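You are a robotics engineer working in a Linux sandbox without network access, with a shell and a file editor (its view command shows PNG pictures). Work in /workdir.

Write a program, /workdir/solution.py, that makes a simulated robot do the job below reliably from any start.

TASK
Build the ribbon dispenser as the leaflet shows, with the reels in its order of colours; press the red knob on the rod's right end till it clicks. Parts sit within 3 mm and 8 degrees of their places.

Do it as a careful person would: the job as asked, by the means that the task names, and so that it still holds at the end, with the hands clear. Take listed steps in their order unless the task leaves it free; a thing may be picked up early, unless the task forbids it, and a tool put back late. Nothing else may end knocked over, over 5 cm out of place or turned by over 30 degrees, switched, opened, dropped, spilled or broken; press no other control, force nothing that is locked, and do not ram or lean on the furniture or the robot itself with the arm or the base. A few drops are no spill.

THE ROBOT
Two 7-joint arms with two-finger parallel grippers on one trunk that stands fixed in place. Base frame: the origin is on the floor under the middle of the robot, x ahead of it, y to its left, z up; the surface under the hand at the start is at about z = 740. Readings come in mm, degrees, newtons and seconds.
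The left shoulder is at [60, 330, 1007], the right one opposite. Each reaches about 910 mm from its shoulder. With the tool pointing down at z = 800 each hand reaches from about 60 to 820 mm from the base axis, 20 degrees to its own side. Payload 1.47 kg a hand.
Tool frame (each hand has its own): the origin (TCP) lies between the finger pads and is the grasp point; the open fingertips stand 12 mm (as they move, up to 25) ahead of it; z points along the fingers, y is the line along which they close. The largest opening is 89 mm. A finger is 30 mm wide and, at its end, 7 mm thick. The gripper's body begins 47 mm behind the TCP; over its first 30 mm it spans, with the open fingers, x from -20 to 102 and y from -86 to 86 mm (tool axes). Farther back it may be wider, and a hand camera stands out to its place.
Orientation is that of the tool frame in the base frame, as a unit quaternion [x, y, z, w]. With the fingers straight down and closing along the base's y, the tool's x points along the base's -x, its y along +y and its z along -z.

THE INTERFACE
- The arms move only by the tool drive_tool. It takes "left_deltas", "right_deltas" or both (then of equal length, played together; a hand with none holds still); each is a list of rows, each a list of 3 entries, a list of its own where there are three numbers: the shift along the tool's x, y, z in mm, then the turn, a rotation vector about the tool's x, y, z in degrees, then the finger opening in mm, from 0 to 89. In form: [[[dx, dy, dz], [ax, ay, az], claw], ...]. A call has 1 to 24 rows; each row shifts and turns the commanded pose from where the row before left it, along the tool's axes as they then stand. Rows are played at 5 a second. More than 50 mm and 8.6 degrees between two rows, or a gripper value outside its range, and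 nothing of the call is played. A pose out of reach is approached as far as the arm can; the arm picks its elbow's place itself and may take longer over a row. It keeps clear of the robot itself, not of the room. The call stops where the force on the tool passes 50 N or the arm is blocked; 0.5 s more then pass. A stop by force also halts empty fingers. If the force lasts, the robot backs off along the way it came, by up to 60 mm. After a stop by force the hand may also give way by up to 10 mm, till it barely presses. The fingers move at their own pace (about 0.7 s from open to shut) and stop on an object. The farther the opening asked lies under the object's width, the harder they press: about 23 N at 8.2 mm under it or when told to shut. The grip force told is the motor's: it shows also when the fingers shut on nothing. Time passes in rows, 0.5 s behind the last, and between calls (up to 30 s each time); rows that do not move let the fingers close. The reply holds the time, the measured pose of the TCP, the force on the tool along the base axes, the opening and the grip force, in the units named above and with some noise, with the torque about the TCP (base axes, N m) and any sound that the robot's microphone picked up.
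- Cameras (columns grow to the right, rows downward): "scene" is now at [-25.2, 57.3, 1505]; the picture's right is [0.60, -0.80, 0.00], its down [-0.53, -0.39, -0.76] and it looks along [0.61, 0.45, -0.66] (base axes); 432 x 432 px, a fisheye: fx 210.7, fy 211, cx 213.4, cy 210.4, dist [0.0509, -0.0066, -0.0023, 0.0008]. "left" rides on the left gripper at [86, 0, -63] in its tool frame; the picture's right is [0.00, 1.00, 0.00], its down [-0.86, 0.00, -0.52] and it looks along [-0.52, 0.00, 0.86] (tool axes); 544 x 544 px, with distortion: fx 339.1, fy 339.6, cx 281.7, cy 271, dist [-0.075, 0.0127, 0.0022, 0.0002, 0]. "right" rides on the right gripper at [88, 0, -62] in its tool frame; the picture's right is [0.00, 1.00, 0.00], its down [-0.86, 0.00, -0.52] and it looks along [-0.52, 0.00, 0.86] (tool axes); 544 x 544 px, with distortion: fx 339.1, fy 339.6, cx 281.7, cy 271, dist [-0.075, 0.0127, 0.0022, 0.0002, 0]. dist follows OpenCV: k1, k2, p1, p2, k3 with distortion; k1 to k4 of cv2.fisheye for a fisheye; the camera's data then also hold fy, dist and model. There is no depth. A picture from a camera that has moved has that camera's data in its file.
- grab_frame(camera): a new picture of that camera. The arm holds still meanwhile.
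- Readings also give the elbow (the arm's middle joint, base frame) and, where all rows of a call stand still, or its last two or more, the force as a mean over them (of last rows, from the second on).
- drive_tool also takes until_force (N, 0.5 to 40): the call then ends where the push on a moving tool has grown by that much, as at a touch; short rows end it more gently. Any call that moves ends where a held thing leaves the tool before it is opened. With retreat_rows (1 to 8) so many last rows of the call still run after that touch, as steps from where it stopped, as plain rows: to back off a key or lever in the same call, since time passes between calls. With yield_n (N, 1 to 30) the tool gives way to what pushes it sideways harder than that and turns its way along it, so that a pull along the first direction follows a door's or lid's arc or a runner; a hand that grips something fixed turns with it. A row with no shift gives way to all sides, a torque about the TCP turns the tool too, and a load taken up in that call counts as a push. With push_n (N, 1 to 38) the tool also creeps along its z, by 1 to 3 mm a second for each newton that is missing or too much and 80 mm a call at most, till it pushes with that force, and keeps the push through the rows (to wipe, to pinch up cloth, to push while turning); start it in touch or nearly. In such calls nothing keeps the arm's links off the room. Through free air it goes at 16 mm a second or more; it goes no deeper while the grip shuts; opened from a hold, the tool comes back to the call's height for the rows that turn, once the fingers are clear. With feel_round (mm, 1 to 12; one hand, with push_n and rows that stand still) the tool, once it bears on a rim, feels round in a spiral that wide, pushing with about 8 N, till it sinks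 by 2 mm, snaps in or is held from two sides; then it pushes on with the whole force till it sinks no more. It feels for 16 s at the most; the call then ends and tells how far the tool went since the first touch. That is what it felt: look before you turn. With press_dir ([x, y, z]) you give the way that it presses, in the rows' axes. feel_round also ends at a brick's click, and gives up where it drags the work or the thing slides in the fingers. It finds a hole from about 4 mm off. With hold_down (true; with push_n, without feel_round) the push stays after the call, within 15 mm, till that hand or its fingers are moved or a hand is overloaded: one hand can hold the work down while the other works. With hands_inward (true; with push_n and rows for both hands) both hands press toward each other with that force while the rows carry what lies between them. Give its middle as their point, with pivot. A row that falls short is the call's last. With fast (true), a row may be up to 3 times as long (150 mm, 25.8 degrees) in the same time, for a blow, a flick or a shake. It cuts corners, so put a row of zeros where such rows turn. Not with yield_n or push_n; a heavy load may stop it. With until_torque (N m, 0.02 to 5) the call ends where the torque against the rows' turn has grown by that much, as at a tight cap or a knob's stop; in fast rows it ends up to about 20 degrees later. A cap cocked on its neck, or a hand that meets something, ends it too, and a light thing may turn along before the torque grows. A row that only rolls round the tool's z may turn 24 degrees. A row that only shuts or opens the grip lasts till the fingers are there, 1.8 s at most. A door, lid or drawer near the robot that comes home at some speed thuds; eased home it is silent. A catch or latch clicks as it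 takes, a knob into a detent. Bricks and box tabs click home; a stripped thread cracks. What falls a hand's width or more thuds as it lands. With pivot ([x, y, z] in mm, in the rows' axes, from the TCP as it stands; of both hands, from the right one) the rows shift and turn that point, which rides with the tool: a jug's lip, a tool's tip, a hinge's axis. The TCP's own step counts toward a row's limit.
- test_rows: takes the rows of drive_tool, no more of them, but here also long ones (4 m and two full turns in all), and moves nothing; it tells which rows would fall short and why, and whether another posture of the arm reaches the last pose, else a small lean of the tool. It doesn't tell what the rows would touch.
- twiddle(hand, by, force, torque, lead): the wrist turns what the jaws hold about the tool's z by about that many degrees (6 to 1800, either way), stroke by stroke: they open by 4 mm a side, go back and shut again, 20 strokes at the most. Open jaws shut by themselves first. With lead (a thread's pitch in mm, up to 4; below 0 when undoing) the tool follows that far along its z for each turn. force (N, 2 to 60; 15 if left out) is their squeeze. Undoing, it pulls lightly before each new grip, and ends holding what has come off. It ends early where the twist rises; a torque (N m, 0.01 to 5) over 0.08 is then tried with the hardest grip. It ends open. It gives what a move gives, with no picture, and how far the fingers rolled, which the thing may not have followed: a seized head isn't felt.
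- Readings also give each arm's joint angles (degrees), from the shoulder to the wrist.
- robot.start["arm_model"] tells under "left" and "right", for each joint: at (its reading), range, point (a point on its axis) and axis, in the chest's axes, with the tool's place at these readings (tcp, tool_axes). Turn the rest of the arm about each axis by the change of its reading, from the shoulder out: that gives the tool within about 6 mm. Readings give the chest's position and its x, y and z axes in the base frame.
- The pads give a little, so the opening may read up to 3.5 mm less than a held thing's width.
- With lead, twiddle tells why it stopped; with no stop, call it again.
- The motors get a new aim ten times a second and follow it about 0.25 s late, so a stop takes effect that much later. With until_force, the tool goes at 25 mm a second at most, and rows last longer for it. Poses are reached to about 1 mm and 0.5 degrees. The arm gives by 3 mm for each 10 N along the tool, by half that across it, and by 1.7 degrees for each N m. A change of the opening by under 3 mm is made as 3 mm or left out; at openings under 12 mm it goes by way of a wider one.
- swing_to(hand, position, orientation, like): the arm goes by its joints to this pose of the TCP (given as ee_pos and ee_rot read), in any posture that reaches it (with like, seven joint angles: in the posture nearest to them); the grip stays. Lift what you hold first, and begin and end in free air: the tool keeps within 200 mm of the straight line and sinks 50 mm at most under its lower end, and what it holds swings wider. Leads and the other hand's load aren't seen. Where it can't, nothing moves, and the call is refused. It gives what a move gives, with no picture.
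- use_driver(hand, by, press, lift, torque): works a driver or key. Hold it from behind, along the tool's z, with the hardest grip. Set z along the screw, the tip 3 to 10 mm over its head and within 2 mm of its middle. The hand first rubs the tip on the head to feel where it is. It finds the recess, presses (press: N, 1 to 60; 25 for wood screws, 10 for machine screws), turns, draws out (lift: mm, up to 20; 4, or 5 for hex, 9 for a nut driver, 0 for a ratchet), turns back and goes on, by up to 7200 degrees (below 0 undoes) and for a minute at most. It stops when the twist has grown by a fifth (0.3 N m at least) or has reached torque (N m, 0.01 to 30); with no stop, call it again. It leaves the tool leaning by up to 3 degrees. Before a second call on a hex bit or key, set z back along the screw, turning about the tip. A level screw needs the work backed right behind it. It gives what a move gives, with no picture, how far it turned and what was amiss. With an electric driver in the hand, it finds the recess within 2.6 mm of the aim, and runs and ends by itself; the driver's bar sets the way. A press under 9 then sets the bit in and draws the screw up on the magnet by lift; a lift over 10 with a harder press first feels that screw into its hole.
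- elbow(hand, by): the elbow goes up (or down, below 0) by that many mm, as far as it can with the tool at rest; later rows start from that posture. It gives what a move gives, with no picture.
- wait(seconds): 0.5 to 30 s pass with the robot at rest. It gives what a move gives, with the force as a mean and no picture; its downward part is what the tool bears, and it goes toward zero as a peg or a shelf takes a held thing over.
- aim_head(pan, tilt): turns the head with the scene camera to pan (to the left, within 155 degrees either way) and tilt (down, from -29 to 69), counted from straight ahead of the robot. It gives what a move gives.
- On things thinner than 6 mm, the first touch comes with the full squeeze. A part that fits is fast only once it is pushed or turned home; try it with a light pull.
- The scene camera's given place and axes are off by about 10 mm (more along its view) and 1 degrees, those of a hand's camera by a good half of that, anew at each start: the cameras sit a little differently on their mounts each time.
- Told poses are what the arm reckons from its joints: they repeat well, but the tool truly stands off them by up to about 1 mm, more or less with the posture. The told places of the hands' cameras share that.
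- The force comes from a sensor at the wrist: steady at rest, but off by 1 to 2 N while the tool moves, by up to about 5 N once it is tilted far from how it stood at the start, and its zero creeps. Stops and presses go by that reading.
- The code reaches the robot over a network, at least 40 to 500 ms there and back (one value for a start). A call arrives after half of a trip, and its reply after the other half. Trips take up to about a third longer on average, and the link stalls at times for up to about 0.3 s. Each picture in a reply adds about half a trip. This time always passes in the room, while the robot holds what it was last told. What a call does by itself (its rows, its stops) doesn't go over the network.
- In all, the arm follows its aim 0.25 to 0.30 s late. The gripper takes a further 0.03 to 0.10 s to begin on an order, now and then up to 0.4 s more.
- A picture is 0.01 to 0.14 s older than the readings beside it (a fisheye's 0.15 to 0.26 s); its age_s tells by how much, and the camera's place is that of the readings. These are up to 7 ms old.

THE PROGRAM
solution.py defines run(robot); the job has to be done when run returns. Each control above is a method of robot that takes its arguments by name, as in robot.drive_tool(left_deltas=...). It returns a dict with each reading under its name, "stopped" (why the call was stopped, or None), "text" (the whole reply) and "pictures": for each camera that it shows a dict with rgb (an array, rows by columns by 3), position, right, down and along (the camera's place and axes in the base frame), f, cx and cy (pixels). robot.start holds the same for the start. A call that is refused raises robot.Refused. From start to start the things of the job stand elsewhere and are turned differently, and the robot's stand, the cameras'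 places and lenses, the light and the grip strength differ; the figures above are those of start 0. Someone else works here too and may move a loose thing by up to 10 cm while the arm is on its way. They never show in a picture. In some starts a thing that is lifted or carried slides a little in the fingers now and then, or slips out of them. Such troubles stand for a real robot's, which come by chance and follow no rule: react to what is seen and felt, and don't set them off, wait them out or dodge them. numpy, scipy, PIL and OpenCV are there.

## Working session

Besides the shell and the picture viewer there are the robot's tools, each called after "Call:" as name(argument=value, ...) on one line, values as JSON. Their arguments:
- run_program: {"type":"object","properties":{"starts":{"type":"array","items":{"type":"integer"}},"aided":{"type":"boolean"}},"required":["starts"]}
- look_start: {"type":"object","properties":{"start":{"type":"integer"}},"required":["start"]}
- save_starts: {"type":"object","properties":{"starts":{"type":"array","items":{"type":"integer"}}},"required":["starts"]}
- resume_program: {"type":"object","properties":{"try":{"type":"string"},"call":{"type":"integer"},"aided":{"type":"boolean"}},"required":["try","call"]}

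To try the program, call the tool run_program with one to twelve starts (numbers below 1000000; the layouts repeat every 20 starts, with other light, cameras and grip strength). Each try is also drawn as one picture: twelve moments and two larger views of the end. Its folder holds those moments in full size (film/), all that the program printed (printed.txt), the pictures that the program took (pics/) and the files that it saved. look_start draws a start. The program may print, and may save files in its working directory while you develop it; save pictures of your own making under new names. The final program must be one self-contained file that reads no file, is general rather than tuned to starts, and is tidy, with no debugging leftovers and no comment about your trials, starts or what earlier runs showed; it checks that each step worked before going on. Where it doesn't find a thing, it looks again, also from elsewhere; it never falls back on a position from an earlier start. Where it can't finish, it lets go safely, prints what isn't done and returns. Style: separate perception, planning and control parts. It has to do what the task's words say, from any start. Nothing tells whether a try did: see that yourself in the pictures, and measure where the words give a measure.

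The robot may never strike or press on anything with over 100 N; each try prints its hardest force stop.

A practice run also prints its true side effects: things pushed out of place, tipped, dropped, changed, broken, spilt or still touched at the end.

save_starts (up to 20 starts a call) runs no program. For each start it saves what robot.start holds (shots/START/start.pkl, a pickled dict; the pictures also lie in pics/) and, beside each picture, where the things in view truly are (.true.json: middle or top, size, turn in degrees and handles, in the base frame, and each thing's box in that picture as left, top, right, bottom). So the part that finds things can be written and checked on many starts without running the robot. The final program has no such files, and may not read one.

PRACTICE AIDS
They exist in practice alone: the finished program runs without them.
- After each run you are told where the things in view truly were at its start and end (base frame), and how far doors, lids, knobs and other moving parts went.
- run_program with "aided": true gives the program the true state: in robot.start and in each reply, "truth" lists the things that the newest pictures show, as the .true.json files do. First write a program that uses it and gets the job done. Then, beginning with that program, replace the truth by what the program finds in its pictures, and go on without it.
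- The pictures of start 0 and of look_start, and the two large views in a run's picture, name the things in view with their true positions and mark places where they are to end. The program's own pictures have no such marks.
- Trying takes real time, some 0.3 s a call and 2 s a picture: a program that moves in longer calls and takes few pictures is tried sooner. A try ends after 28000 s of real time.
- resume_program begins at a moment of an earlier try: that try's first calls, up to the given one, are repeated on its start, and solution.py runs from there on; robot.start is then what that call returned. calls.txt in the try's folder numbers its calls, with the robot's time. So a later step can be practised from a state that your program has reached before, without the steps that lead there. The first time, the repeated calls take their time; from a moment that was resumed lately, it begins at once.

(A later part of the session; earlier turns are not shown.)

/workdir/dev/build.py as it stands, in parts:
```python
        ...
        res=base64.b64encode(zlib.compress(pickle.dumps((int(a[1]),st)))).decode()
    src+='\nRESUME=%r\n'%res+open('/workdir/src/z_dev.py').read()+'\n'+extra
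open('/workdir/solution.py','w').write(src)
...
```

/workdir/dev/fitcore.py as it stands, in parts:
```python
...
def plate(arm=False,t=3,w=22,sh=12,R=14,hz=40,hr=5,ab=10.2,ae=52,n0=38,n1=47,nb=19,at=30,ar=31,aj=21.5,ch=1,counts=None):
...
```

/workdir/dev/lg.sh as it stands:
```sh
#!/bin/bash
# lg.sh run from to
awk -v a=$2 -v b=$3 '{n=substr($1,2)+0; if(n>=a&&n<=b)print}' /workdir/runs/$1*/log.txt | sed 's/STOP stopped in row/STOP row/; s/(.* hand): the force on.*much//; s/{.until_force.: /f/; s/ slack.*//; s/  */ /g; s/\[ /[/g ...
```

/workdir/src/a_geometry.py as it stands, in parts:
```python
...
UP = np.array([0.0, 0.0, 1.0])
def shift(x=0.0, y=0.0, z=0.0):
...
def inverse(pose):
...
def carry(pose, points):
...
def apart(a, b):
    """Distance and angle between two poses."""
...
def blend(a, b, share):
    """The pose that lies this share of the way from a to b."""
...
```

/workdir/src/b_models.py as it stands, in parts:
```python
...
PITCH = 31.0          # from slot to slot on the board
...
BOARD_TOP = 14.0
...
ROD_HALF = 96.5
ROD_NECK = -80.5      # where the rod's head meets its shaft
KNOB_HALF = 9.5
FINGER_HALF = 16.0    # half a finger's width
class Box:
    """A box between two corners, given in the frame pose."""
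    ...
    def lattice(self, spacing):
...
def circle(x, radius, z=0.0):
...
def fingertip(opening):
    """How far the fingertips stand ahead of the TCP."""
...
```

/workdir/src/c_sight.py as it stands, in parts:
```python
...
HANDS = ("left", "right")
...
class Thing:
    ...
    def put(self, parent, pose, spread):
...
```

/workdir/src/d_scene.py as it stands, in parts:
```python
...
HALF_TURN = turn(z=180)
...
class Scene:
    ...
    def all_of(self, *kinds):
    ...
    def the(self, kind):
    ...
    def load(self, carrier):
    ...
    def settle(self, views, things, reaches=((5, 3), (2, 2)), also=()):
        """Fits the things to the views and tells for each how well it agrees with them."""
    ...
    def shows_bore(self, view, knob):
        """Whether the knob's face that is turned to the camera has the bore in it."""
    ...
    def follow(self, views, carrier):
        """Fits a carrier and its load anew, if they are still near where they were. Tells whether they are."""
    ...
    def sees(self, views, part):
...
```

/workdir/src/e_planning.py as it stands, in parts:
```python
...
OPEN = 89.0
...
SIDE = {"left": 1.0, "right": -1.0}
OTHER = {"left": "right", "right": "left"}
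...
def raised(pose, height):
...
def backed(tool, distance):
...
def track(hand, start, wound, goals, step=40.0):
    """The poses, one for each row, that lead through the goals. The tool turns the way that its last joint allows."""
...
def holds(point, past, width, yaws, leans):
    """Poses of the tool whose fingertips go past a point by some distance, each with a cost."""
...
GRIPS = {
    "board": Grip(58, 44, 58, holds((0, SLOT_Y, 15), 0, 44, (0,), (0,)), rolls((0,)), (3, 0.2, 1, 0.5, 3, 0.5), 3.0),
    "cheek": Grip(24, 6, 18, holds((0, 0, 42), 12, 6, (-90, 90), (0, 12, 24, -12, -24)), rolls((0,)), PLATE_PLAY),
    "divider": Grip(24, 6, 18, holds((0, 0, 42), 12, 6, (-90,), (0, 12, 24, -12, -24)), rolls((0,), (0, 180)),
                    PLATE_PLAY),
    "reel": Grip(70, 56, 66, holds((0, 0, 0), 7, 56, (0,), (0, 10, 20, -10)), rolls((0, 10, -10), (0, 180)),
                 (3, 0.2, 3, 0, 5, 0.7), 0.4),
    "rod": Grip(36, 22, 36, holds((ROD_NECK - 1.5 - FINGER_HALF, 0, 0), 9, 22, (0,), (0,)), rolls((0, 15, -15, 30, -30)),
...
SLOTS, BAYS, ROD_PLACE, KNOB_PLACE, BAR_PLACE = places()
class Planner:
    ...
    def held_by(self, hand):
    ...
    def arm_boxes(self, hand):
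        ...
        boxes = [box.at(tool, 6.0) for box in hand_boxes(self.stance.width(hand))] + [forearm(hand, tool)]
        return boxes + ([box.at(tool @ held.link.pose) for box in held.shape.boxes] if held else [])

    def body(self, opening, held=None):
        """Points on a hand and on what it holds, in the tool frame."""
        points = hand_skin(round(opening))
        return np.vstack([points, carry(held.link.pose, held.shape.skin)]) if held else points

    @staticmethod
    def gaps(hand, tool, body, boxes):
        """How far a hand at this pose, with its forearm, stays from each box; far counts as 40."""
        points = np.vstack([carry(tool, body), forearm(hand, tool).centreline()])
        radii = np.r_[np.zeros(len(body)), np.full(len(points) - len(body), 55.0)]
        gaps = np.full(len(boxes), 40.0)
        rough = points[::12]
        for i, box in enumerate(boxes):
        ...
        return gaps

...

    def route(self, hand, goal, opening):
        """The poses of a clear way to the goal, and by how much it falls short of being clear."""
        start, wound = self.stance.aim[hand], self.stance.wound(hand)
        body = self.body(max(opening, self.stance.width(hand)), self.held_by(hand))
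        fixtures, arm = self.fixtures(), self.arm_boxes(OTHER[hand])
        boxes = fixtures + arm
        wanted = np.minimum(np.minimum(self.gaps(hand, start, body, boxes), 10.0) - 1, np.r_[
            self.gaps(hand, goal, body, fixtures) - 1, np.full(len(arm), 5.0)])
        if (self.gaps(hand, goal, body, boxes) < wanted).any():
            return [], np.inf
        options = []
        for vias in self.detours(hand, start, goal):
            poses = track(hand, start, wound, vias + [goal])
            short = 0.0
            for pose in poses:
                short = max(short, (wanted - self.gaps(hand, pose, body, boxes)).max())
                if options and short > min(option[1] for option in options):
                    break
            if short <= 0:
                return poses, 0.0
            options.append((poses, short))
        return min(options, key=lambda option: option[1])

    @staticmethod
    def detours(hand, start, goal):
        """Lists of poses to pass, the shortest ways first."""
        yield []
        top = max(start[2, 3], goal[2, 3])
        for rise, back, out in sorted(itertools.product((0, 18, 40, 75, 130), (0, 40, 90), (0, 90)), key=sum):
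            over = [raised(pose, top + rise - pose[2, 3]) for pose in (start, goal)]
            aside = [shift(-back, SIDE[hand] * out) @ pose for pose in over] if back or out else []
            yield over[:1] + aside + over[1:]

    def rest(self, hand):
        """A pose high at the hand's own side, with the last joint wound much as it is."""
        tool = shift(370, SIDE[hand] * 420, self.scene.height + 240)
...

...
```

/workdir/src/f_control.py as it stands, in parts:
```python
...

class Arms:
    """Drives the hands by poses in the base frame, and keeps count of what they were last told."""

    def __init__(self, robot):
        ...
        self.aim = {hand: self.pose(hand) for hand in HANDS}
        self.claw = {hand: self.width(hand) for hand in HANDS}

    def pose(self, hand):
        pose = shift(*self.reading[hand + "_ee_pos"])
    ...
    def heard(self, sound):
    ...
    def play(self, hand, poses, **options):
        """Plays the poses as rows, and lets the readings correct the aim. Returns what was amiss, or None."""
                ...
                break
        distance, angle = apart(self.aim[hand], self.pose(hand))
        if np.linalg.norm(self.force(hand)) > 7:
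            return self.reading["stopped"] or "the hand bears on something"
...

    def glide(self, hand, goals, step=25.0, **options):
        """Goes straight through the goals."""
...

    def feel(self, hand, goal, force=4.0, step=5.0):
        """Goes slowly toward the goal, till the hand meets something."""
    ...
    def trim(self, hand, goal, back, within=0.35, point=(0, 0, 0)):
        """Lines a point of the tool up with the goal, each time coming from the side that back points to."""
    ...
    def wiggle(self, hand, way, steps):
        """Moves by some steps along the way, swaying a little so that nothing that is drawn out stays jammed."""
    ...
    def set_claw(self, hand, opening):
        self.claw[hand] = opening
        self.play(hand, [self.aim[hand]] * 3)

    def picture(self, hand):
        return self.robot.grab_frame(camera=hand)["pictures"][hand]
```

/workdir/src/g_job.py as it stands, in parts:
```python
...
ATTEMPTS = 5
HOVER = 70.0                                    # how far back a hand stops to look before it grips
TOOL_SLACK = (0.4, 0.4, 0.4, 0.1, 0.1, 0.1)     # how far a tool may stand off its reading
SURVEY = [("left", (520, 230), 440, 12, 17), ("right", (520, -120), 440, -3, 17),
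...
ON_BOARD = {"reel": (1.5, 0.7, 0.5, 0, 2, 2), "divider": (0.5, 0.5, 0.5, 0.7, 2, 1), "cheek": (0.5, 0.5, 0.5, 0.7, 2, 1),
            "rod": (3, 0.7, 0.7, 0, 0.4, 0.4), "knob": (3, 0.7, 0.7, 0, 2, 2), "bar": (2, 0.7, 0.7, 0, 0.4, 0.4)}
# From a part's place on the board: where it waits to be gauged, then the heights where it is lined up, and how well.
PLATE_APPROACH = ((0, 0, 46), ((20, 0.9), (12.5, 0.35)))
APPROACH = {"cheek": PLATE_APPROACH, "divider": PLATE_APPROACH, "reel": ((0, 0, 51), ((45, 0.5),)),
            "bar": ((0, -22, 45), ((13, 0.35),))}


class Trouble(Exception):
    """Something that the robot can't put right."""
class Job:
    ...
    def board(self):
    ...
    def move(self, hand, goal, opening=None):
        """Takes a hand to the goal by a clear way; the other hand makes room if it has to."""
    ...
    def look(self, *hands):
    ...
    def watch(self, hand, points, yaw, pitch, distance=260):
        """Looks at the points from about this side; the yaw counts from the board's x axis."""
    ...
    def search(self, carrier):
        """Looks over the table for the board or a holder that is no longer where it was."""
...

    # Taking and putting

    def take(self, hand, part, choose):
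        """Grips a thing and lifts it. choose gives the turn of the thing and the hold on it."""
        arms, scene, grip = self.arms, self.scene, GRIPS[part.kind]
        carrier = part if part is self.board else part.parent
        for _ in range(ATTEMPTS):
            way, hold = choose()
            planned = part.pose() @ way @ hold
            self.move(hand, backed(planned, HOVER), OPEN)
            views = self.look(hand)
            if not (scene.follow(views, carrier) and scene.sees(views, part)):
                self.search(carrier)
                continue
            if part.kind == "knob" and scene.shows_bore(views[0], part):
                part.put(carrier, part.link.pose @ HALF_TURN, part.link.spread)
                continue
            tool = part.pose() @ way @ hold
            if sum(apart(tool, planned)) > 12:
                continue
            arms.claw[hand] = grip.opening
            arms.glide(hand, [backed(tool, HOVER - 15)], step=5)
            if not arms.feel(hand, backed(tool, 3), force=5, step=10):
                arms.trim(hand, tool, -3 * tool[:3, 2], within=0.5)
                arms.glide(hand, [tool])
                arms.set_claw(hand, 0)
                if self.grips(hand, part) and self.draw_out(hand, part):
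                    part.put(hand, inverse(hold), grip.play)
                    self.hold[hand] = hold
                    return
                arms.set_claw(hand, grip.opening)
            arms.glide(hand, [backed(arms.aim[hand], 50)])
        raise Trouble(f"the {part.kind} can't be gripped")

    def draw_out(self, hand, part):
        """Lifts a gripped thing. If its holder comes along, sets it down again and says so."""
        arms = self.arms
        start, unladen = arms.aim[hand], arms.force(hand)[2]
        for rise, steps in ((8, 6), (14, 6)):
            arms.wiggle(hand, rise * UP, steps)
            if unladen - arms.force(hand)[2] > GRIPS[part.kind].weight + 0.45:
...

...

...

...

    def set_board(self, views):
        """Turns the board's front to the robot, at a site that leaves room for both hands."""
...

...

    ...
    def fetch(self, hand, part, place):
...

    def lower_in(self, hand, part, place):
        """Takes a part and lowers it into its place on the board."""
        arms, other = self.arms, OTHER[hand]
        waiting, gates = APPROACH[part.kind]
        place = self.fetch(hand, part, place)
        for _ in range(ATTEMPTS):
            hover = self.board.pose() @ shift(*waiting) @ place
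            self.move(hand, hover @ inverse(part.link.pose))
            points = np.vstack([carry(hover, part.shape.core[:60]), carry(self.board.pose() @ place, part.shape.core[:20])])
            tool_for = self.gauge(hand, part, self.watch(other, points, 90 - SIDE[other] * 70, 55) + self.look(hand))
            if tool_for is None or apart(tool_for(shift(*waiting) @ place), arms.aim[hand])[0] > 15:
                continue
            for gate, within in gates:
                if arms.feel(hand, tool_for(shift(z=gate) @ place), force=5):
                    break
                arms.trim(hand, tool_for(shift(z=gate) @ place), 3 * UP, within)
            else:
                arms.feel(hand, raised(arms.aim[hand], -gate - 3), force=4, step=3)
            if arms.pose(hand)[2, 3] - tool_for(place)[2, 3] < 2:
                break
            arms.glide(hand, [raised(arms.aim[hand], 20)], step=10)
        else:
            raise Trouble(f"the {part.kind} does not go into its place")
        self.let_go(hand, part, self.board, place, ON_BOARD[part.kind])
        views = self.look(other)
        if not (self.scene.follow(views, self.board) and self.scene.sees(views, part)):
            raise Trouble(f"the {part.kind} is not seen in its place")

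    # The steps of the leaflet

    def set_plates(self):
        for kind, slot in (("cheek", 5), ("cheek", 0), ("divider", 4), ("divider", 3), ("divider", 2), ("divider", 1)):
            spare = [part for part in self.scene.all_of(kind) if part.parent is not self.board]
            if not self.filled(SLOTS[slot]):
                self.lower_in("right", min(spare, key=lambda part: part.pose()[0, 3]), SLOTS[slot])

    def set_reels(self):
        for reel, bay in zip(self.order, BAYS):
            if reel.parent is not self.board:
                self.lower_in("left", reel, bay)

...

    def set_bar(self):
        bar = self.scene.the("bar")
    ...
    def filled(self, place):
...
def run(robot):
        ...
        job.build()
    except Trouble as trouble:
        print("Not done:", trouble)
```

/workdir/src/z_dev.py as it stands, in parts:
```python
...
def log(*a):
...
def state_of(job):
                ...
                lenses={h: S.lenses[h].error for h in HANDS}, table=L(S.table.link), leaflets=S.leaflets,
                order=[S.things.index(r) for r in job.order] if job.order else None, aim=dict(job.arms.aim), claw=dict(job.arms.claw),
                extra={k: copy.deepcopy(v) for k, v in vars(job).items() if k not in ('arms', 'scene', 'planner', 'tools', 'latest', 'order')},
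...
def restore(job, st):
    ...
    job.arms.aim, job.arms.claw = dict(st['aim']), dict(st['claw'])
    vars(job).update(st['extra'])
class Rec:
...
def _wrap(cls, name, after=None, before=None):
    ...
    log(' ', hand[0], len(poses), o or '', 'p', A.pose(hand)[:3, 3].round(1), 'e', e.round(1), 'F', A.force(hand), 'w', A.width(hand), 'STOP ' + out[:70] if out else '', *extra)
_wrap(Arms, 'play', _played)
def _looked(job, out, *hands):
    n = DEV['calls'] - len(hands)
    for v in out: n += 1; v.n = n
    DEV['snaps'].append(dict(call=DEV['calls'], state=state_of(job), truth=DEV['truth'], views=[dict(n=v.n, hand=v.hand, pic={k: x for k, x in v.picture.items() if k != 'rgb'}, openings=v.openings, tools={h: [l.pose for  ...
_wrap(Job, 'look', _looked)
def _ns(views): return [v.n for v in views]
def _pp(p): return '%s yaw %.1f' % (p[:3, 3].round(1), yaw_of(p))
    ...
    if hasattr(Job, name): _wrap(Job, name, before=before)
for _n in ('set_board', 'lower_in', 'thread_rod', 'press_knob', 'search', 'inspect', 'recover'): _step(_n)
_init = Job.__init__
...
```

```bash
cd /workdir && cp -r src src_v1 && python3 - <<'E'
p='src/f_control.py'; s=open(p).read()
s=s.replace('''class Arms:
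    """Drives the hands by poses in the base frame, and keeps count of what they were last told."""
''','''class Slipped(Exception):
    """What a hand held is no longer between its fingers."""

    def __init__(self, hand):
        super().__init__(f"something slipped from the {hand} hand")
        self.hand = hand


class Arms:
    """Drives the hands by poses in the base frame, and keeps count of what they were last told."""
''')
s=s.replace('''        self.claw = {hand: self.width(hand) for hand in HANDS}
''','''        self.claw = {hand: self.width(hand) for hand in HANDS}
        self.holding = {}       # for each hand that holds something, how wide that is
''')
s=s.replace('''                break
        distance, angle''','''                break
        self.check_holds()
        distance, angle''')
s=s.replace('''    def glide(self''','''    def check_holds(self):
        for hand, width in self.holding.items():
            if self.width(hand) < width - 3.5:
                del self.holding[hand]
                raise Slipped(hand)

    def glide(self''')
s=s.replace('''        self.claw[hand] = opening
        self.play(hand, [self.aim[hand]] * 3)
''','''        self.claw[hand] = opening
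        self.holding.pop(hand, None)
        self.play(hand, [self.aim[hand]] * 3)

    def grip(self, hand, width):
        """Shuts the fingers. Tells whether they hold something of this width."""
        self.set_claw(hand, 0)
        if -4 < self.width(hand) - width < 2.5:
            self.holding[hand] = self.width(hand)
        return hand in self.holding
''')
open(p,'w').write(s)

p='src/e_planning.py'; s=open(p).read()
old=s[s.index('    def route(self'):s.index('    @staticmethod\n    def detours')]
new='''    def route(self, hand, goal, opening):
        """The poses of a clear way to the goal, and by how much it falls short of being clear."""
        start, wound, held = self.stance.aim[hand], self.stance.wound(hand), self.held_by(hand)
        body = self.body(self.stance.width(hand), held)
        if not held and abs(opening - self.stance.width(hand)) > 3:
            body = np.vstack([body, self.body(opening)])
        fixtures, arm = self.fixtures(), self.arm_boxes(OTHER[hand])
        boxes = fixtures + arm
        wanted = np.minimum(np.minimum(self.gaps(hand, start, body, boxes), 10.0) - 1, np.r_[
            self.gaps(hand, goal, body, fixtures) - 1, np.full(len(arm), 5.0)])
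        if (self.gaps(hand, goal, body, boxes) < wanted).any():
            return [], np.inf
        best = ([], np.inf)
        for vias in self.detours(hand, start, goal):
            poses, short = track(hand, start, wound, vias + [goal]), 0.0
            for gaps in self.gaps_along(hand, [start] + poses, body, boxes):
                short = max(short, (wanted - gaps).max())
                if short >= best[1]:
                    break
            best = min(best, (poses, short), key=lambda option: option[1])
            if short <= 0:
                break
        return best

    def gaps_along(self, hand, poses, body, boxes):
        """The gaps at the poses, and between them where something is near."""
        before = self.gaps(hand, poses[0], body, boxes)
        for a, b in zip(poses, poses[1:]):
            after = self.gaps(hand, b, body, boxes)
            yield after
            if before.min() + after.min() < 50 and sum(apart(a, b)) > 8:
                yield from (self.gaps(hand, blend(a, b, share), body, boxes) for share in (0.5, 0.25, 0.75))
            before = after

'''
s=s.replace(old,new)
s=s.replace('''(3, 0.2, 3, 0, 5, 0.7), 0.4),''','''(3, 0.2, 3, 0, 5, 0.7), 1.0),''')
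s=s.replace('''    def rest(self, hand):''','''    @staticmethod
    def standoff(part, tool, opening):
        """How far back from this pose the fingertips are clear of a part."""
        depth = carry(inverse(tool) @ part.pose(), part.shape.skin)[:, 2].min()
        return max(fingertip(opening) - depth, 0.0) + 6

    def rest(self, hand):''')
open(p,'w').write(s)

p='src/g_job.py'; s=open(p).read()
a=s.index('    # Taking and putting'); b=s.index('    def set_board(')
s=s[:a]+'''    # Taking and putting

    def take(self, hand, part, choose):
        """Grips a thing and lifts it. choose gives the turn of the thing and the hold on it."""
        arms, grip = self.arms, GRIPS[part.kind]
        for _ in range(ATTEMPTS):
            way, hold = choose()
            if not self.reach(hand, part, way @ hold, grip.opening):
                continue
            start, unladen = arms.aim[hand], arms.force(hand)[2]
            if arms.grip(hand, grip.width):
                seat = part.parent, part.link.pose, part.link.spread
                part.put(hand, inverse(hold), grip.play)
                self.hold[hand] = hold
                if self.draw_out(hand, unladen - grip.weight):
                    return
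                arms.glide(hand, [start], step=3)
                part.put(*seat)
            arms.set_claw(hand, grip.opening)
            arms.glide(hand, [backed(arms.aim[hand], 50)])
        raise Trouble(f"the {part.kind} can't be gripped")

    def reach(self, hand, part, hold, opening):
        """Brings the open fingers to a hold on a thing, looking on the way whether it stays. Tells whether it did."""
        arms, scene = self.arms, self.scene
        carrier = part if part is self.board else part.parent
        tool = part.pose() @ hold
        self.move(hand, backed(tool, HOVER), OPEN)
        for back, leeway in ((self.planner.standoff(part, tool, opening), 12), (3, 5), (0, 3)):
            views, planned = self.look(hand), tool
            seen = scene.follow(views, carrier) and scene.sees(views, part)
            if seen and part.kind == "knob" and back > 3 and scene.shows_bore(views[0], part):
                part.put(carrier, part.link.pose @ HALF_TURN, part.link.spread)
            tool = part.pose() @ hold
            if not seen or sum(apart(tool, planned)) > leeway:
                break
            arms.claw[hand] = opening
            if back > 3:
                blocked = arms.glide(hand, [backed(tool, back)], step=8)
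            elif back:
                blocked = arms.feel(hand, backed(tool, back), step=10)
            else:
                arms.trim(hand, tool, -3 * tool[:3, 2], within=0.5)
                blocked = arms.feel(hand, tool)
                if not blocked:
                    return True
            if blocked:
                break
        arms.glide(hand, [backed(planned, HOVER)])
        if not seen:
            self.search(carrier)
        return False

    def draw_out(self, hand, least_force):
        """Lifts a gripped thing. Stops and says so if it is too heavy, because its holder comes along."""
        for rise in (8, 14):
            self.arms.wiggle(hand, rise * UP, 6)
            if self.arms.force(hand)[2] < least_force - 0.45:
                return False
        return True

    def let_go(self, hand, part, parent, pose, spread):
        self.arms.set_claw(hand, GRIPS[part.kind].release)
        part.put(parent, pose, spread)
        self.arms.glide(hand, [backed(self.arms.aim[hand], 50)], step=12)

    def gauge(self, hand, part, points, yaw):
        """Measures board and held part with both cameras, the free one looking from about this side. Returns what turns
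        a wished pose of the part on the board into the tool's pose, or None if they were not both seen."""
        views = self.watch(OTHER[hand], points, yaw, 55) + self.look(hand)
        if not self.scene.follow(views, self.board):
            self.search(self.board)
            return None
        if not self.scene.gauge(views, part):
            return None
        self.scene.settle(views, [self.board, part] + self.scene.load(self.board), ((2, 2),))
        tools = views[0].tools
        tail = inverse(part.pose(tools)) @ tools[hand][0].pose
        return lambda pose: self.board.pose() @ pose @ tail

    def bring(self, hand, part, waiting, points, yaw):
        """Holds a part at a pose on the board and gauges it there, with these points of the board in view."""
        for aside in (0, 0, -25, 25, 0):
            self.move(hand, self.board.pose() @ waiting @ inverse(part.link.pose))
            tool_for = self.gauge(hand, part, carry(self.board.pose(), points), yaw + aside)
            if tool_for and apart(tool_for(waiting), self.arms.aim[hand])[0] < 15:
                return tool_for
        raise Trouble(f"the {part.kind} is not seen between the fingers")

    def confirm(self, hand, part):
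        """Makes sure that a part is seen where it was put."""
        views = self.look(hand)
        for yaw in (70, 110, None):
            if not self.scene.follow(views, self.board):
                self.search(self.board)
            elif self.scene.sees(views, part):
                return
            if yaw:
                views = self.watch(hand, carry(part.pose(), part.shape.core), yaw, 35)
        raise Trouble(f"the {part.kind} is not seen in its place")

'''+s[b:]
a=s.index('    def lower_in('); b=s.index('    def set_bar(')
s=s[:a]+'''    def lower_in(self, hand, part, place):
        """Takes a part and lowers it into its place on the board."""
        arms = self.arms
        waiting, side, gates = APPROACH[part.kind]
        place = self.fetch(hand, part, place)
        waiting = shift(*waiting) @ place
        points = np.vstack([carry(waiting, part.shape.core[:60]), carry(place, part.shape.core[:20])])
        for x, y in OFFSETS:
            tool_for = self.bring(hand, part, waiting, points, 90 + side * SIDE[hand])
            target = shift(x + self.leaning(part, place), y) @ place
            for gate, within in gates:
                if arms.feel(hand, tool_for(shift(z=gate) @ target), force=5):
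                    break
                arms.trim(hand, tool_for(shift(z=gate) @ target), 3 * UP, within)
            else:
                arms.feel(hand, raised(arms.aim[hand], -gate - 3), step=3)
            if arms.pose(hand)[2, 3] - tool_for(place)[2, 3] < 2:
                self.let_go(hand, part, self.board, place, ON_BOARD[part.kind])
                return self.confirm(OTHER[hand], part)
            arms.glide(hand, [raised(arms.aim[hand], 20)], step=10)
        raise Trouble(f"the {part.kind} does not go into its place")

    def leaning(self, part, place):
        """How far along the board the tops of the plates on both sides of a reel's place lean."""
        tops = [carry(plate.link.pose, [0, 0, 50])[0] - place[0, 3] for plate in self.scene.load(self.board)
                if plate.kind in ("cheek", "divider") and abs(plate.link.pose[0, 3] - place[0, 3]) < PITCH]
        return np.clip(np.mean(tops), -1.2, 1.2) if part.kind == "reel" else 0.0

    # The steps of the leaflet

    def set_plates(self):
        for kind, slot in (("cheek", 5), ("cheek", 0), ("divider", 1), ("divider", 2), ("divider", 3), ("divider", 4)):
            spare = [part for part in self.scene.all_of(kind) if part.parent is not self.board]
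            if not self.filled(SLOTS[slot]):
                self.lower_in("right", min(spare, key=lambda part: part.pose()[0, 3]), SLOTS[slot])

    def set_reels(self):
        for reel, bay in zip(self.order, BAYS):
            if reel.parent is not self.board:
                self.lower_in("left", reel, bay)

    def thread_rod(self):
        """Pushes the rod in from the left while the other hand watches that the board stays."""
        arms, rod = self.arms, self.scene.the("rod")
        if rod.parent is self.board:
            return
        place, shaft = self.fetch("left", rod, ROD_PLACE), ROD_HALF - ROD_NECK
        waiting = shift(-shaft - 12) @ place
        points = carry(waiting, np.linspace(0, 100, 30)[:, None] * [1, 0, 0] + [0, 0, 5])
        for y, z in OFFSETS:
            tool_for, target = self.bring("left", rod, waiting, points, 90), shift(0, y, z) @ place
            tip, along = carry(rod.link.pose, [ROD_HALF, 0, 0]), self.board.pose()[:3, 0]
            arms.trim("left", tool_for(shift(-shaft - 3) @ target), -3 * along, 0.5, tip)
            self.watch("right", carry(self.board.pose(), BOARD_FRONT), 90, 50)
            if self.push_rod([tool_for(shift(-out) @ target) for out in (163, 132, 101, 70, 39, 8, -1)]):
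                self.let_go("left", rod, self.board, place, ON_BOARD["rod"])
                return self.confirm("right", rod)
            arms.glide("left", [tool_for(waiting)], step=8)
        raise Trouble("the rod does not go through")

    def push_rod(self, strokes):
        """Goes from pose to pose, each a plate farther. Tells whether the rod went in and not the board along."""
        self.scene.follow(self.look("right"), self.board)
        start = self.board.pose()
        for tool in strokes[:-1]:
            self.arms.feel("left", tool, step=6)
            stays = self.scene.follow(self.look("right"), self.board) and apart(start, self.board.pose())[0] < 2.5
            if not stays or apart(tool, self.arms.pose("left"))[0] > 3:
                return False
        self.arms.feel("left", strokes[-1], force=3, step=3)
        return True

    def press_knob(self):
        """Presses the knob on while the other hand's shut fingers back the rod's head."""
        arms, rod, knob = self.arms, self.scene.the("rod"), self.scene.the("knob")
        if knob.parent is self.board:
            return
        place = self.fetch("right", knob, KNOB_PLACE)
        waiting = shift(30) @ place
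        points = np.vstack([carry(waiting, circle(-KNOB_HALF - 1, 8)[::4]), carry(ROD_PLACE, circle(ROD_HALF, 5)[::4])])
        for y, z in OFFSETS:
            tool_for = self.bring("right", knob, waiting, points, 50)
            along = self.board.pose()[:3, 0]
            tip = carry(rod.link.pose, [ROD_HALF, 0, 0])
            target = shift(0, y + tip[1] - place[1, 3], z + tip[2] - place[2, 3]) @ place
            back = self.board.pose() @ ROD_PLACE @ BACKSTOP
            self.move("left", shift(*-12 * along) @ raised(back, 45), 0)
            arms.feel("left", shift(*-12 * along) @ back)
            arms.feel("left", back, force=2, step=3)
            arms.trim("right", tool_for(shift(21) @ target), 3 * along)
            clicked = self.squeeze(tool_for(shift(-10) @ target), along)
            if clicked:
                self.let_go("right", knob, self.board, place, ON_BOARD["knob"])
            else:
                arms.glide("right", [tool_for(shift(30) @ target)], step=4)
            clear = shift(*-12 * along) @ back
            arms.glide("left", [clear, raised(clear, 50)], step=12)
            if clicked:
                self.watch("left", carry(self.board.pose(), BOARD_FRONT), 70, 45)
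                return self.confirm("left", knob)
        raise Trouble("the knob does not click on")

    def squeeze(self, goal, along):
        """Pushes the right hand toward the goal ever harder; the left makes up for what it gives. Tells of a click."""
        for force in (4, 6, 6, 6, 6, 6):
            self.arms.feel("right", goal, force, step=2)
            if self.arms.heard("click"):
                return True
        return False

'''+s[b:]
s=s.replace('''PLATE_APPROACH = ((0, 0, 46), ((20, 0.9), (12.5, 0.35)))
APPROACH = {"cheek": PLATE_APPROACH, "divider": PLATE_APPROACH, "reel": ((0, 0, 51), ((45, 0.5),)),
            "bar": ((0, -22, 45), ((13, 0.35),))}
''','''PLATE_APPROACH = ((0, 0, 46), -70, ((20, 0.9), (12.5, 0.35)))
APPROACH = {"cheek": PLATE_APPROACH, "divider": PLATE_APPROACH, "reel": ((0, 0, 51), 0, ((45, 0.5),)),
            "bar": ((0, -22, 45), 50, ((13, 0.35),))}
OFFSETS = ((0, 0), (0, 0), (1.2, 0), (-1.2, 0), (0, 1.2), (0, -1.2))    # by which a part that won't go in is tried
BOARD_FRONT = Box([-92, -45, BOARD_TOP], [92, 0, BOARD_TOP]).lattice(15.0)
BACKSTOP = holds((-ROD_HALF - FINGER_HALF, 0, 0), 14, 0, (0,), (0,))[0][1]      # shut fingers behind the rod's head
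''')
s=s.replace("PLATE_APPROACH = ((0, 0, 46), -70,","PLATE_APPROACH = ((0, 0, 46), 70,")
s=s.replace("TOOL_SLACK = (0.4, 0.4, 0.4, 0.1, 0.1, 0.1)","TOOL_SLACK = (0.5, 0.5, 0.5, 0.12, 0.12, 0.12)")
s=s.replace("    except Trouble as trouble:","    except (Trouble, Slipped) as trouble:")
open(p,'w').write(s)
E
sed -n '/def set_board/,/def fetch/p' src/g_job.py | head -30; python3 dev/build.py && python3 -c "
exec(open('/workdir/dev/lib.py').read())"
```

```text
    def set_board(self, views):
        """Turns the board's front to the robot, at a site that leaves room for both hands."""
        board, grip, planner = self.board, GRIPS["board"], self.planner
        site = planner.site(self.scene.bare(views))
        if sum(apart(site, board.pose())) < 1:
            return

        def cost(hand, hold):
            return sum(planner.best_way(hand, pose, grip.ways, hold, grip.opening, [board])[0]
                       for pose in (board.pose(), site))

        hand, hold = min(((hand, hold) for hand in HANDS for _, hold in grip.holds), key=lambda option: cost(*option))
        self.take(hand, board, lambda: (np.eye(4), hold))
        self.move(hand, raised(site, 20) @ hold)
        self.arms.feel(hand, raised(site, -4) @ hold, force=4, step=4)
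        self.let_go(hand, board, self.scene.table, inverse(self.scene.table.pose()) @ site, ON_TABLE)
        self.move(hand, backed(site @ hold, HOVER + 30), OPEN)
        if not self.scene.follow(self.look(hand), board):
            self.search(board)

    def fetch(self, hand, part, place):
```

```bash
cd /workdir && python3 - <<'E'
p='src/g_job.py'; s=open(p).read()
a=s.index('    def squeeze('); b=s.index('    def set_bar(')
s=s[:a]+'''    def squeeze(self, goal):
        """Pushes the right hand toward the goal, each time harder. Tells whether something clicked."""
        for force in (12, 20, 32):
            self.arms.feel("right", goal, force, step=2)
            if self.arms.heard("click"):
                return True
        return False

'''+s[b:]
s=s.replace("self.squeeze(tool_for(shift(-10) @ target), along)","self.squeeze(tool_for(shift(-14) @ target))")
open(p,'w').write(s)
p='src/z_dev.py'; s=open(p).read()
s=s.replace("'search', 'inspect', 'recover'","'search', 'inspect', 'recover', 'give_up'")
s=s.replace("aim=dict(job.arms.aim), claw=dict(job.arms.claw),","aim=dict(job.arms.aim), claw=dict(job.arms.claw), holding=dict(job.arms.holding),")
s=s.replace("    vars(job).update(st['extra'])","    vars(job).update(st['extra']); job.arms.holding = dict(st.get('holding', {}))")
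s=s.replace("_wrap(Arms, 'play', _played)","""_wrap(Arms, 'play', _played)
_ch = Arms.check_holds
def _chk(A):
    try: _ch(A)
    except Slipped as e:
        log('SLIPPED', e.hand, A.pose(e.hand)[:3, 3].round(), A.reading['stopped']); raise
Arms.check_holds = _chk""")
open(p,'w').write(s)
E
python3 dev/build.py
```

```text
(no output)
```

Call:
run_program(starts=[4,5,6,7], aided=true)

```text
start 4: the program ran to its end; ended at 1019 s after 485 calls; force stops 0; side effects: ribbon knob is still touched; picture: runs/011_start4/film.png
truly, at the start (base frame, mm): dispenser board middle [490.0, 156.0, 750.0], turned -28.0 degrees; end cheek middle [316.0, -102.0, 771.0], turned 3.0 degrees; reel divider middle [277.0, -90.0, 771.0], turned 3.0 degrees; reel divider middle [353.0, -85.0, 771.0], turned 3.0 degrees; reel divider middle [391.0, -83.0, 771.0], turned 3.0 degrees; reel divider middle [466.0, -79.0, 771.0], turned 3.0 degrees; end cheek middle [429.0, -96.0, 771.0], turned 3.0 degrees; ribbon reel middle [479.0, 335.0, 778.0], turned -17.0 degrees; ribbon reel middle [325.0, 384.0, 778.0], turned 163.0 degrees; ribbon reel middle [531.0, 319.0, 778.0], turned 162.0 degrees; ribbon reel middle [428.0, 351.0, 778.0], turned 163.0 degrees; ribbon reel middle [376.0, 368.0, 778.0], turned 163.0 degrees; reel rod middle [311.0, 121.0, 764.0], turned -170.0 degrees; guide bar middle [248.0, 107.0, 764.0], turned -170.0 degrees; rod knob middle [280.0, 113.0, 759.0], turned -170.0 degrees; upright holder middle [372.0, -84.0, 747.0], turned 3.0 degrees
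truly, at the end (base frame, mm): dispenser board middle [477.0, 151.0, 750.0], turned -89.0 degrees; end cheek middle [474.0, 73.0, 771.0], turned -89.0 degrees; reel divider middle [488.0, 197.0, 771.0], turned -89.0 degrees; reel divider middle [488.0, 166.0, 771.0], turned -89.0 degrees; reel divider middle [489.0, 136.0, 771.0], turned -89.0 degrees; reel divider middle [489.0, 104.0, 771.0], turned -89.0 degrees; end cheek middle [472.0, 228.0, 771.0], turned -89.0 degrees; ribbon reel middle [487.0, 211.0, 784.0], turned -179.0 degrees; ribbon reel middle [488.0, 181.0, 784.0], turned -179.0 degrees; ribbon reel middle [488.0, 151.0, 784.0], turned -179.0 degrees; ribbon reel middle [489.0, 122.0, 784.0], turned -179.0 degrees; ribbon reel middle [489.0, 90.0, 784.0], turned -179.0 degrees; reel rod middle [488.0, 155.0, 783.0], turned -179.0 degrees; guide bar middle [249.0, 107.0, 764.0], turned -170.0 degrees; rod knob middle [488.0, 28.0, 783.0], turned 17.0 degrees; reel holder middle [428.0, 352.0, 747.0], turned -18.0 degrees
truly, parts that move: teal mailer right inner wall turns from 90 (shut) to 0 (open) degrees: -0 at the start, -0 to -0 on the way, -0 at the end; teal mailer right lid wing turns from 90 (shut) to 0 (open) degrees: 0 at the start, 0 to 0 on the way, 0 at the end
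Not done: the knob does not click on
[485 1019] end real 1769 cpu 139

start 5: the program ran to its end; ended at 165 s after 83 calls; force stops 0; side effects: none; picture: runs/011_start5/film.png
truly, at the start (base frame, mm): dispenser board middle [496.0, 69.0, 750.0], turned 84.0 degrees; end cheek middle [400.0, -172.0, 771.0], turned -6.0 degrees; reel divider middle [364.0, -153.0, 771.0], turned -6.0 degrees; reel divider middle [440.0, -161.0, 771.0], turned -6.0 degrees; reel divider middle [478.0, -166.0, 771.0], turned -6.0 degrees; reel divider middle [553.0, -174.0, 771.0], turned -6.0 degrees; end cheek middle [514.0, -185.0, 771.0], turned -6.0 degrees; ribbon reel middle [508.0, 214.0, 778.0], turned -4.0 degrees; ribbon reel middle [347.0, 226.0, 778.0], turned 176.0 degrees; ribbon reel middle [562.0, 210.0, 778.0], turned 176.0 degrees; ribbon reel middle [455.0, 218.0, 778.0], turned 176.0 degrees; ribbon reel middle [401.0, 222.0, 778.0], turned 176.0 degrees; reel rod middle [381.0, 17.0, 764.0], turned -170.0 degrees; guide bar middle [319.0, 2.0, 764.0], turned -170.0 degrees; rod knob middle [350.0, 8.0, 759.0], turned -169.0 degrees; reel holder middle [455.0, 218.0, 747.0], turned -4.0 degrees
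truly, at the end (base frame, mm): dispenser board middle [472.0, 194.0, 750.0], turned -88.0 degrees; end cheek middle [471.0, 118.0, 771.0], turned -88.0 degrees; reel divider middle [365.0, -153.0, 771.0], turned -6.0 degrees; reel divider middle [441.0, -161.0, 771.0], turned -6.0 degrees; reel divider middle [478.0, -165.0, 771.0], turned -6.0 degrees; reel divider middle [554.0, -174.0, 771.0], turned -6.0 degrees; end cheek middle [472.0, 13.0, 743.0], turned -127.0 degrees; ribbon reel middle [486.0, 315.0, 778.0], turned -88.0 degrees; ribbon reel middle [324.0, 308.0, 778.0], turned 93.0 degrees; ribbon reel middle [540.0, 317.0, 778.0], turned -88.0 degrees; ribbon reel middle [432.0, 313.0, 778.0], turned 92.0 degrees; ribbon reel middle [378.0, 310.0, 778.0], turned -88.0 degrees; reel rod middle [381.0, 17.0, 764.0], turned -170.0 degrees; guide bar middle [319.0, 2.0, 764.0], turned -170.0 degrees; rod knob middle [350.0, 8.0, 759.0], turned -169.0 degrees; reel holder middle [432.0, 313.0, 747.0], turned 2.0 degrees
truly, parts that move: teal mailer right inner wall turns from 90 (shut) to 0 (open) degrees: -0 at the start, -0 to -0 on the way, -0 at the end
Not done: something slipped from the right hand
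[83 165] end real 224 cpu 27

start 6: the program ran to its end; ended at 64 s after 30 calls; force stops 0; side effects: none; picture: runs/011_start6/film.png
truly, at the start (base frame, mm): dispenser board middle [645.0, 24.0, 750.0], turned -74.0 degrees; end cheek middle [475.0, -171.0, 771.0], turned -15.0 degrees; reel divider middle [442.0, -147.0, 771.0], turned -15.0 degrees; reel divider middle [515.0, -166.0, 771.0], turned -15.0 degrees; reel divider middle [552.0, -176.0, 771.0], turned -15.0 degrees; reel divider middle [625.0, -196.0, 771.0], turned -15.0 degrees; end cheek middle [585.0, -201.0, 771.0], turned -15.0 degrees; ribbon reel middle [616.0, 226.0, 778.0], turned 0.0 degrees; ribbon reel middle [454.0, 227.0, 778.0], turned 180.0 degrees; ribbon reel middle [670.0, 226.0, 778.0], turned 180.0 degrees; ribbon reel middle [562.0, 226.0, 778.0], turned 180.0 degrees; ribbon reel middle [508.0, 227.0, 778.0], turned 180.0 degrees; reel rod middle [526.0, 56.0, 764.0], turned -172.0 degrees; guide bar middle [463.0, 44.0, 764.0], turned -172.0 degrees; rod knob middle [495.0, 48.0, 759.0], turned -172.0 degrees; upright holder middle [534.0, -171.0, 747.0], turned -15.0 degrees
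truly, at the end (base frame, mm): dispenser board middle [644.0, 24.0, 750.0], turned -74.0 degrees; end cheek middle [475.0, -171.0, 771.0], turned -15.0 degrees; reel divider middle [442.0, -147.0, 771.0], turned -15.0 degrees; reel divider middle [515.0, -166.0, 771.0], turned -15.0 degrees; reel divider middle [552.0, -176.0, 771.0], turned -15.0 degrees; reel divider middle [625.0, -196.0, 771.0], turned -15.0 degrees; end cheek middle [585.0, -201.0, 771.0], turned -15.0 degrees; ribbon reel middle [616.0, 226.0, 778.0], turned 0.0 degrees; ribbon reel middle [670.0, 226.0, 778.0], turned 180.0 degrees; reel rod middle [526.0, 56.0, 764.0], turned -172.0 degrees; guide bar middle [463.0, 44.0, 764.0], turned -172.0 degrees; rod knob middle [495.0, 48.0, 759.0], turned -172.0 degrees; rod holder middle [494.0, 48.0, 752.0], turned -82.0 degrees; dispenser leaflet middle [856.0, -30.0, 873.0], turned -92.0 degrees; reel holder middle [562.0, 226.0, 747.0], turned 0.0 degrees; upright holder middle [534.0, -171.0, 747.0], turned -15.0 degrees
Not done: something slipped from the left hand
[30 64] end real 88 cpu 23

start 7: the program ran to its end; ended at 763 s after 402 calls; force stops 0; side effects: none; picture: runs/011_start7/film.png
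truly, at the start (base frame, mm): dispenser board middle [470.0, -11.0, 750.0], turned 60.0 degrees; end cheek middle [320.0, -192.0, 771.0], turned -6.0 degrees; reel divider middle [284.0, -173.0, 771.0], turned -6.0 degrees; reel divider middle [360.0, -180.0, 771.0], turned -6.0 degrees; reel divider middle [398.0, -184.0, 771.0], turned -6.0 degrees; reel divider middle [473.0, -192.0, 771.0], turned -6.0 degrees; end cheek middle [434.0, -203.0, 771.0], turned -6.0 degrees; ribbon reel middle [431.0, 149.0, 778.0], turned -4.0 degrees; ribbon reel middle [269.0, 161.0, 778.0], turned 176.0 degrees; ribbon reel middle [485.0, 145.0, 778.0], turned 176.0 degrees; ribbon reel middle [377.0, 153.0, 778.0], turned 176.0 degrees; ribbon reel middle [323.0, 157.0, 778.0], turned 176.0 degrees; reel rod middle [332.0, 0.0, 764.0], turned -178.0 degrees; guide bar middle [268.0, -5.0, 764.0], turned -178.0 degrees; rod knob middle [300.0, -4.0, 759.0], turned -178.0 degrees; reel holder middle [377.0, 153.0, 747.0], turned -4.0 degrees
truly, at the end (base frame, mm): dispenser board middle [471.0, -12.0, 750.0], turned -90.0 degrees; end cheek middle [467.0, -90.0, 771.0], turned -90.0 degrees; reel divider middle [482.0, -28.0, 771.0], turned 90.0 degrees; reel divider middle [482.0, -59.0, 771.0], turned 90.0 degrees; end cheek middle [467.0, 65.0, 771.0], turned -90.0 degrees; ribbon reel middle [481.0, 48.0, 784.0], turned 12.0 degrees; ribbon reel middle [482.0, 18.0, 784.0], turned 179.0 degrees; ribbon reel middle [482.0, -11.0, 784.0], turned 0.0 degrees; ribbon reel middle [482.0, -44.0, 784.0], turned 0.0 degrees; ribbon reel middle [482.0, -74.0, 784.0], turned 0.0 degrees; reel rod middle [483.0, -11.0, 784.0], turned -180.0 degrees; guide bar middle [269.0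, -5.0, 764.0], turned -178.0 degrees; rod knob middle [301.0, -4.0, 759.0], turned -178.0 degrees; reel holder middle [377.0, 152.0, 747.0], turned -4.0 degrees; dispenser leaflet middle [684.0, -32.0, 873.0], turned -86.0 degrees; rod holder middle [300.0, -4.0, 752.0], turned -88.0 degrees
truly, parts that move: teal mailer lid turns from 90 (shut) to 0 (open) degrees: -0 at the start, -0 to -0 on the way, -0 at the end; teal mailer right inner wall turns from 90 (shut) to 0 (open) degrees: -0 at the start, -0 to -0 on the way, -0 at the end; teal mailer right back ear turns from 90 (shut) to 0 (open) degrees: 0 at the start, 0 to 0 on the way, 0 at the end; teal mailer right outer wall turns from 90 (shut) to 0 (open) degrees: -0 at the start, -0 to -0 on the way, -0 at the end; teal mailer right lid wing turns from 90 (shut) to 0 (open) degrees: 0 at the start, 0 to 0 on the way, 0 at the end
Not done: the rod is not seen in its place
[402 763] end real 1043 cpu 88
```

```bash
cd /workdir && grep -n "==" runs/011_start4/log.txt | tail -4; n=$(grep "== press_knob" runs/011_start4/log.txt | sed 's/^\[\([0-9]*\).*/\1/'); dev/lg.sh 011_start4 $n $((n+52))
```

```text
334:[269 479] == lower_in reel real 674 cpu 54
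368:[295 529] == lower_in reel real 729 cpu 59
398:[317 574] == thread_rod real 780 cpu 65
442:[355 633] == press_knob real 859 cpu 75
[355 633] follow [355] board True [476.9 137.1 740.1] yaw -90.1 moved [0.33 0.95 0.11] agree 0.69
[355 633] sees [355] rod True [-1.37 0.08 0.09 0. -0.03 0.06] agree 0.56
[355 633] == press_knob real 859 cpu 75
[355 633] grasp right knob cost 11.2 way [-7. 0. 0.] hold [0. 0. 180.]
[358 648] r 55 p [291.3 104.4 847.4] e [0. -1.1 -0. 0. 0.2 0. ] F [-0.1 0.24 -0.53] w 88.8 
[359 648] follow [359] rod holder True [280.5 113. 740.1] yaw -79.7 moved [-0.65 1.62 0.4 ] agree 0.67
[359 648] sees [359] knob True [0.08 -0.08 0.04 0. 0.15 0.42] agree 0.74
[359 648] bore 359 False
[360 651] r 7 p [287.5 105.8 802. ] e [0.3 0. 0.2 -0.3 -0.2 0.3] F [-0.5 0.1 0.2] w 28.3 
[361 651] follow [361] rod holder True [280.3 113. 740.1] yaw -80.0 moved [-0.03 -0.2 -0.27] agree 0.62
[361 651] sees [361] knob True [-0.36 -0.2 0.2 -0. -0.03 0.99] agree 0.68
[362 653] r 4 f4.0} p [285. 106.5 780.8] e [0.7 0.5 -0.3 0.2 0.1 -0.5] F [-0.3 0. 0. ] w 28.3 
[363 653] follow [363] rod holder True [279.9 112.6 740.1] yaw -79.9 moved [0.31 -0.48 0.07] agree 0.57
[363 653] sees [363] knob True [0.13 0.42 0.07 0. -0.07 0.18] agree 0.52
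[364 654] r 2 p [283.8 105.2 778.7] e [-0.3 0. 0.7 0.2 0.1 0.1] F [-0.4 0. -0.2] w 28.3 
[365 655] r 2 f4.0} p [284.4 104.7 778. ] e [0.3 -0.5 -0. -0.1 0.1 0. ] F [-0.5 0.1 -0.1] w 28.3 
[366 657] r 3 p [284.4 104.7 778. ] e [0.1 -0.1 -0. -0. 0. 0. ] F [-0.49 0.02 -0.02] w 21.6 
[367 659] r 10 p [284.2 104.8 786.3] e [-0.2 0.1 0.3 -0. 0. 0. ] F [-0.3 -0.19 -0.22] w 21.6 
[368 662] r 10 p [284.1 105. 799.6] e [-0.2 0.2 -0.6 -0. 0. 0. ] F [-0.4 -0.21 -0.22] w 21.6 
[369 666] r 12 p [487.5 7.2 803.4] e [-0.1 -0.9 0.3 0.1 -0.1 0. ] F [-0.31 -0.38 -0.42] w 21.6 
[372 684] l 53 p [356.5 57.1 928.2] e [-0.6 0.1 0.1 -0.2 -0.1 -0.1] F [0.79 -1.16 -0.52] w 88.8 
[374 684] follow [373, 374] board True [475.6 137.3 740.1] yaw -90.4 moved [-0.19 -1.37 -0.22] agree 0.68
[374 684] gauge [373, 374] knob False [0. -0. 0. 0. 0. 0.] agree 0.10 0.11
[375 686] r 3 p [486.1 8.2 803.1] e [0.3 -0. -0. 0.1 -0.1 -0.2] F [-0.37 -0.07 -0.08] w 21.6 
[376 688] l 3 p [355.5 57.8 928.4] e [0.1 0.2 0.3 -0.1 -0.1 0.1] F [0.73 -0.88 -0.44] w 88.8 
[378 688] follow [377, 378] board True [475.8 137.4 740.1] yaw -90.3 moved [-0.06 0.24 0.06] agree 0.68
[378 688] gauge [377, 378] knob False [0. -0. 0. 0. 0. 0.] agree 0.11 0.10
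[379 690] r 3 p [486.1 8.2 803.1] e [-0.1 -0.1 -0. 0.1 -0.1 -0.1] F [-0.47 -0.11 -0.07] w 21.6 
[382 709] l 57 p [433.4 148.5 969.7] e [-0.1 -0.9 -0.5 0.1 -0.3 0.4] F [0.85 -0.81 -0.4 ] w 88.8 
[384 709] follow [383, 384] board True [475.1 137.3 740.1] yaw -90.3 moved [0.02 -0.67 -0.01] agree 0.69
[384 709] gauge [383, 384] knob True [-1.11 0.02 -0.07 0. 0.22 0.08] agree 0.43 0.46
[385 712] l 7 p [486.8 262.3 839.7] e [-0.1 0.4 0.3 -0. -0. -0.2] F [0.79 -0.43 -0.52] w 0.0 
[386 715] l 11 f4.0} p [486.4 261.8 794.5] e [-0.5 -0.1 0.1 0.1 0.1 -0.3] F [0.7 -0.3 -0.3] w 0.0 
[387 717] l 5 f2} p [486.4 249.7 794.4] e [-0.4 -0.2 -0. 0.1 0.1 0.2] F [0.7 -0.6 0.1] w 0.0 
[388 721] r 23 f12} p [487.1 40.2 802.5] e [0.6 -11.4 -0.5 -0.2 0.3 0.5] F [-1.1 -1.1 0.4] w 22.1 STOP row 21 (right hand): the force on the tool changed by as mu
[389 724] r 7 f20} p [487.7 44.4 802.4] e [1.2 -7.2 -0.6 0. 0.7 0.4] F [-1.6 -10.8 2.4] w 22.1 STOP the hand bears on something
[390 724] r 2 f32} p [487.8 44.4 802.3] e [1.3 -7.2 -0.7 0.1 0.7 0.4] F [-1.48 -10.6 2.28] w 22.1 STOP the hand bears on something
[391 728] r 13 p [485.1 7.4 803. ] e [-1.2 -0.2 0. 0.3 -0.1 0.1] F [-0.4 0.1 0. ] w 22.1 
[392 730] l 9 p [486.9 266.9 844.5] e [0. 5. 0.1 0.1 0.2 -0.1] F [0.7 -0.6 -0.4] w 0.0 STOP the pose is out of reach
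[393 732] r 3 p [485.2 7.5 803. ] e [-0.4 -0.1 0. 0.2 -0.1 0.1] F [-0.36 0.11 -0.04] w 22.1 
[396 749] l 55 p [355.9 56.9 927.9] e [0.7 -0.7 -0.2 -0.1 -0.2 -0.2] F [1.01 -0.94 -0.61] w 88.8 
[398 749] follow [397, 398] board True [475.7 139.3 740.1] yaw -90.0 moved [-1.93 0.4 0.25] agree 0.63
[398 749] gauge [397, 398] knob True [-0.66 0.03 0.18 0. 0.77 0.16] agree 0.17 0.54
[401 768] l 55 p [487.4 264.2 839.5] e [0.6 0.2 0.1 -0.1 -0.1 -0. ] F [1.15 -0.88 -0.42] w 0.0 
[402 771] l 11 f4.0} p [487.5 263.9 794.2] e [0.7 -0.1 -0.2 -0.2 0. -0. ] F [0.7 -0.8 -0.4] w 0.0 
[403 773] l 5 f2} p [487.5 252. 794.6] e [0.7 -0. 0.2 0.3 -0.2 -0. ] F [0.7 -1. -0.4] w 0.0 
[404 774] r 2 p [485.5 19.1 802.9] e [-0.5 -0.1 -0.2 -0.1 -0.1 -0.2] F [-0.3 0.2 0.3] w 21.6 
[405 775] r 2 p [486.9 19. 803. ] e [0.9 -0.2 -0.1 -0.1 -0.1 -0.1] F [0. -0.1 0. ] w 21.6 
[406 776] r 2 p [485.7 19.2 803.7] e [-0.3 0. 0.6 -0.1 -0.1 -0.1] F [-0.4 0. -0.1] w 21.6 
[407 777] r 2 p [486.2 19.4 802.8] e [0.2 0.2 -0.3 -0.1 0.2 0. ] F [-0.2 -0.1 -0.4] w 21.6 
```

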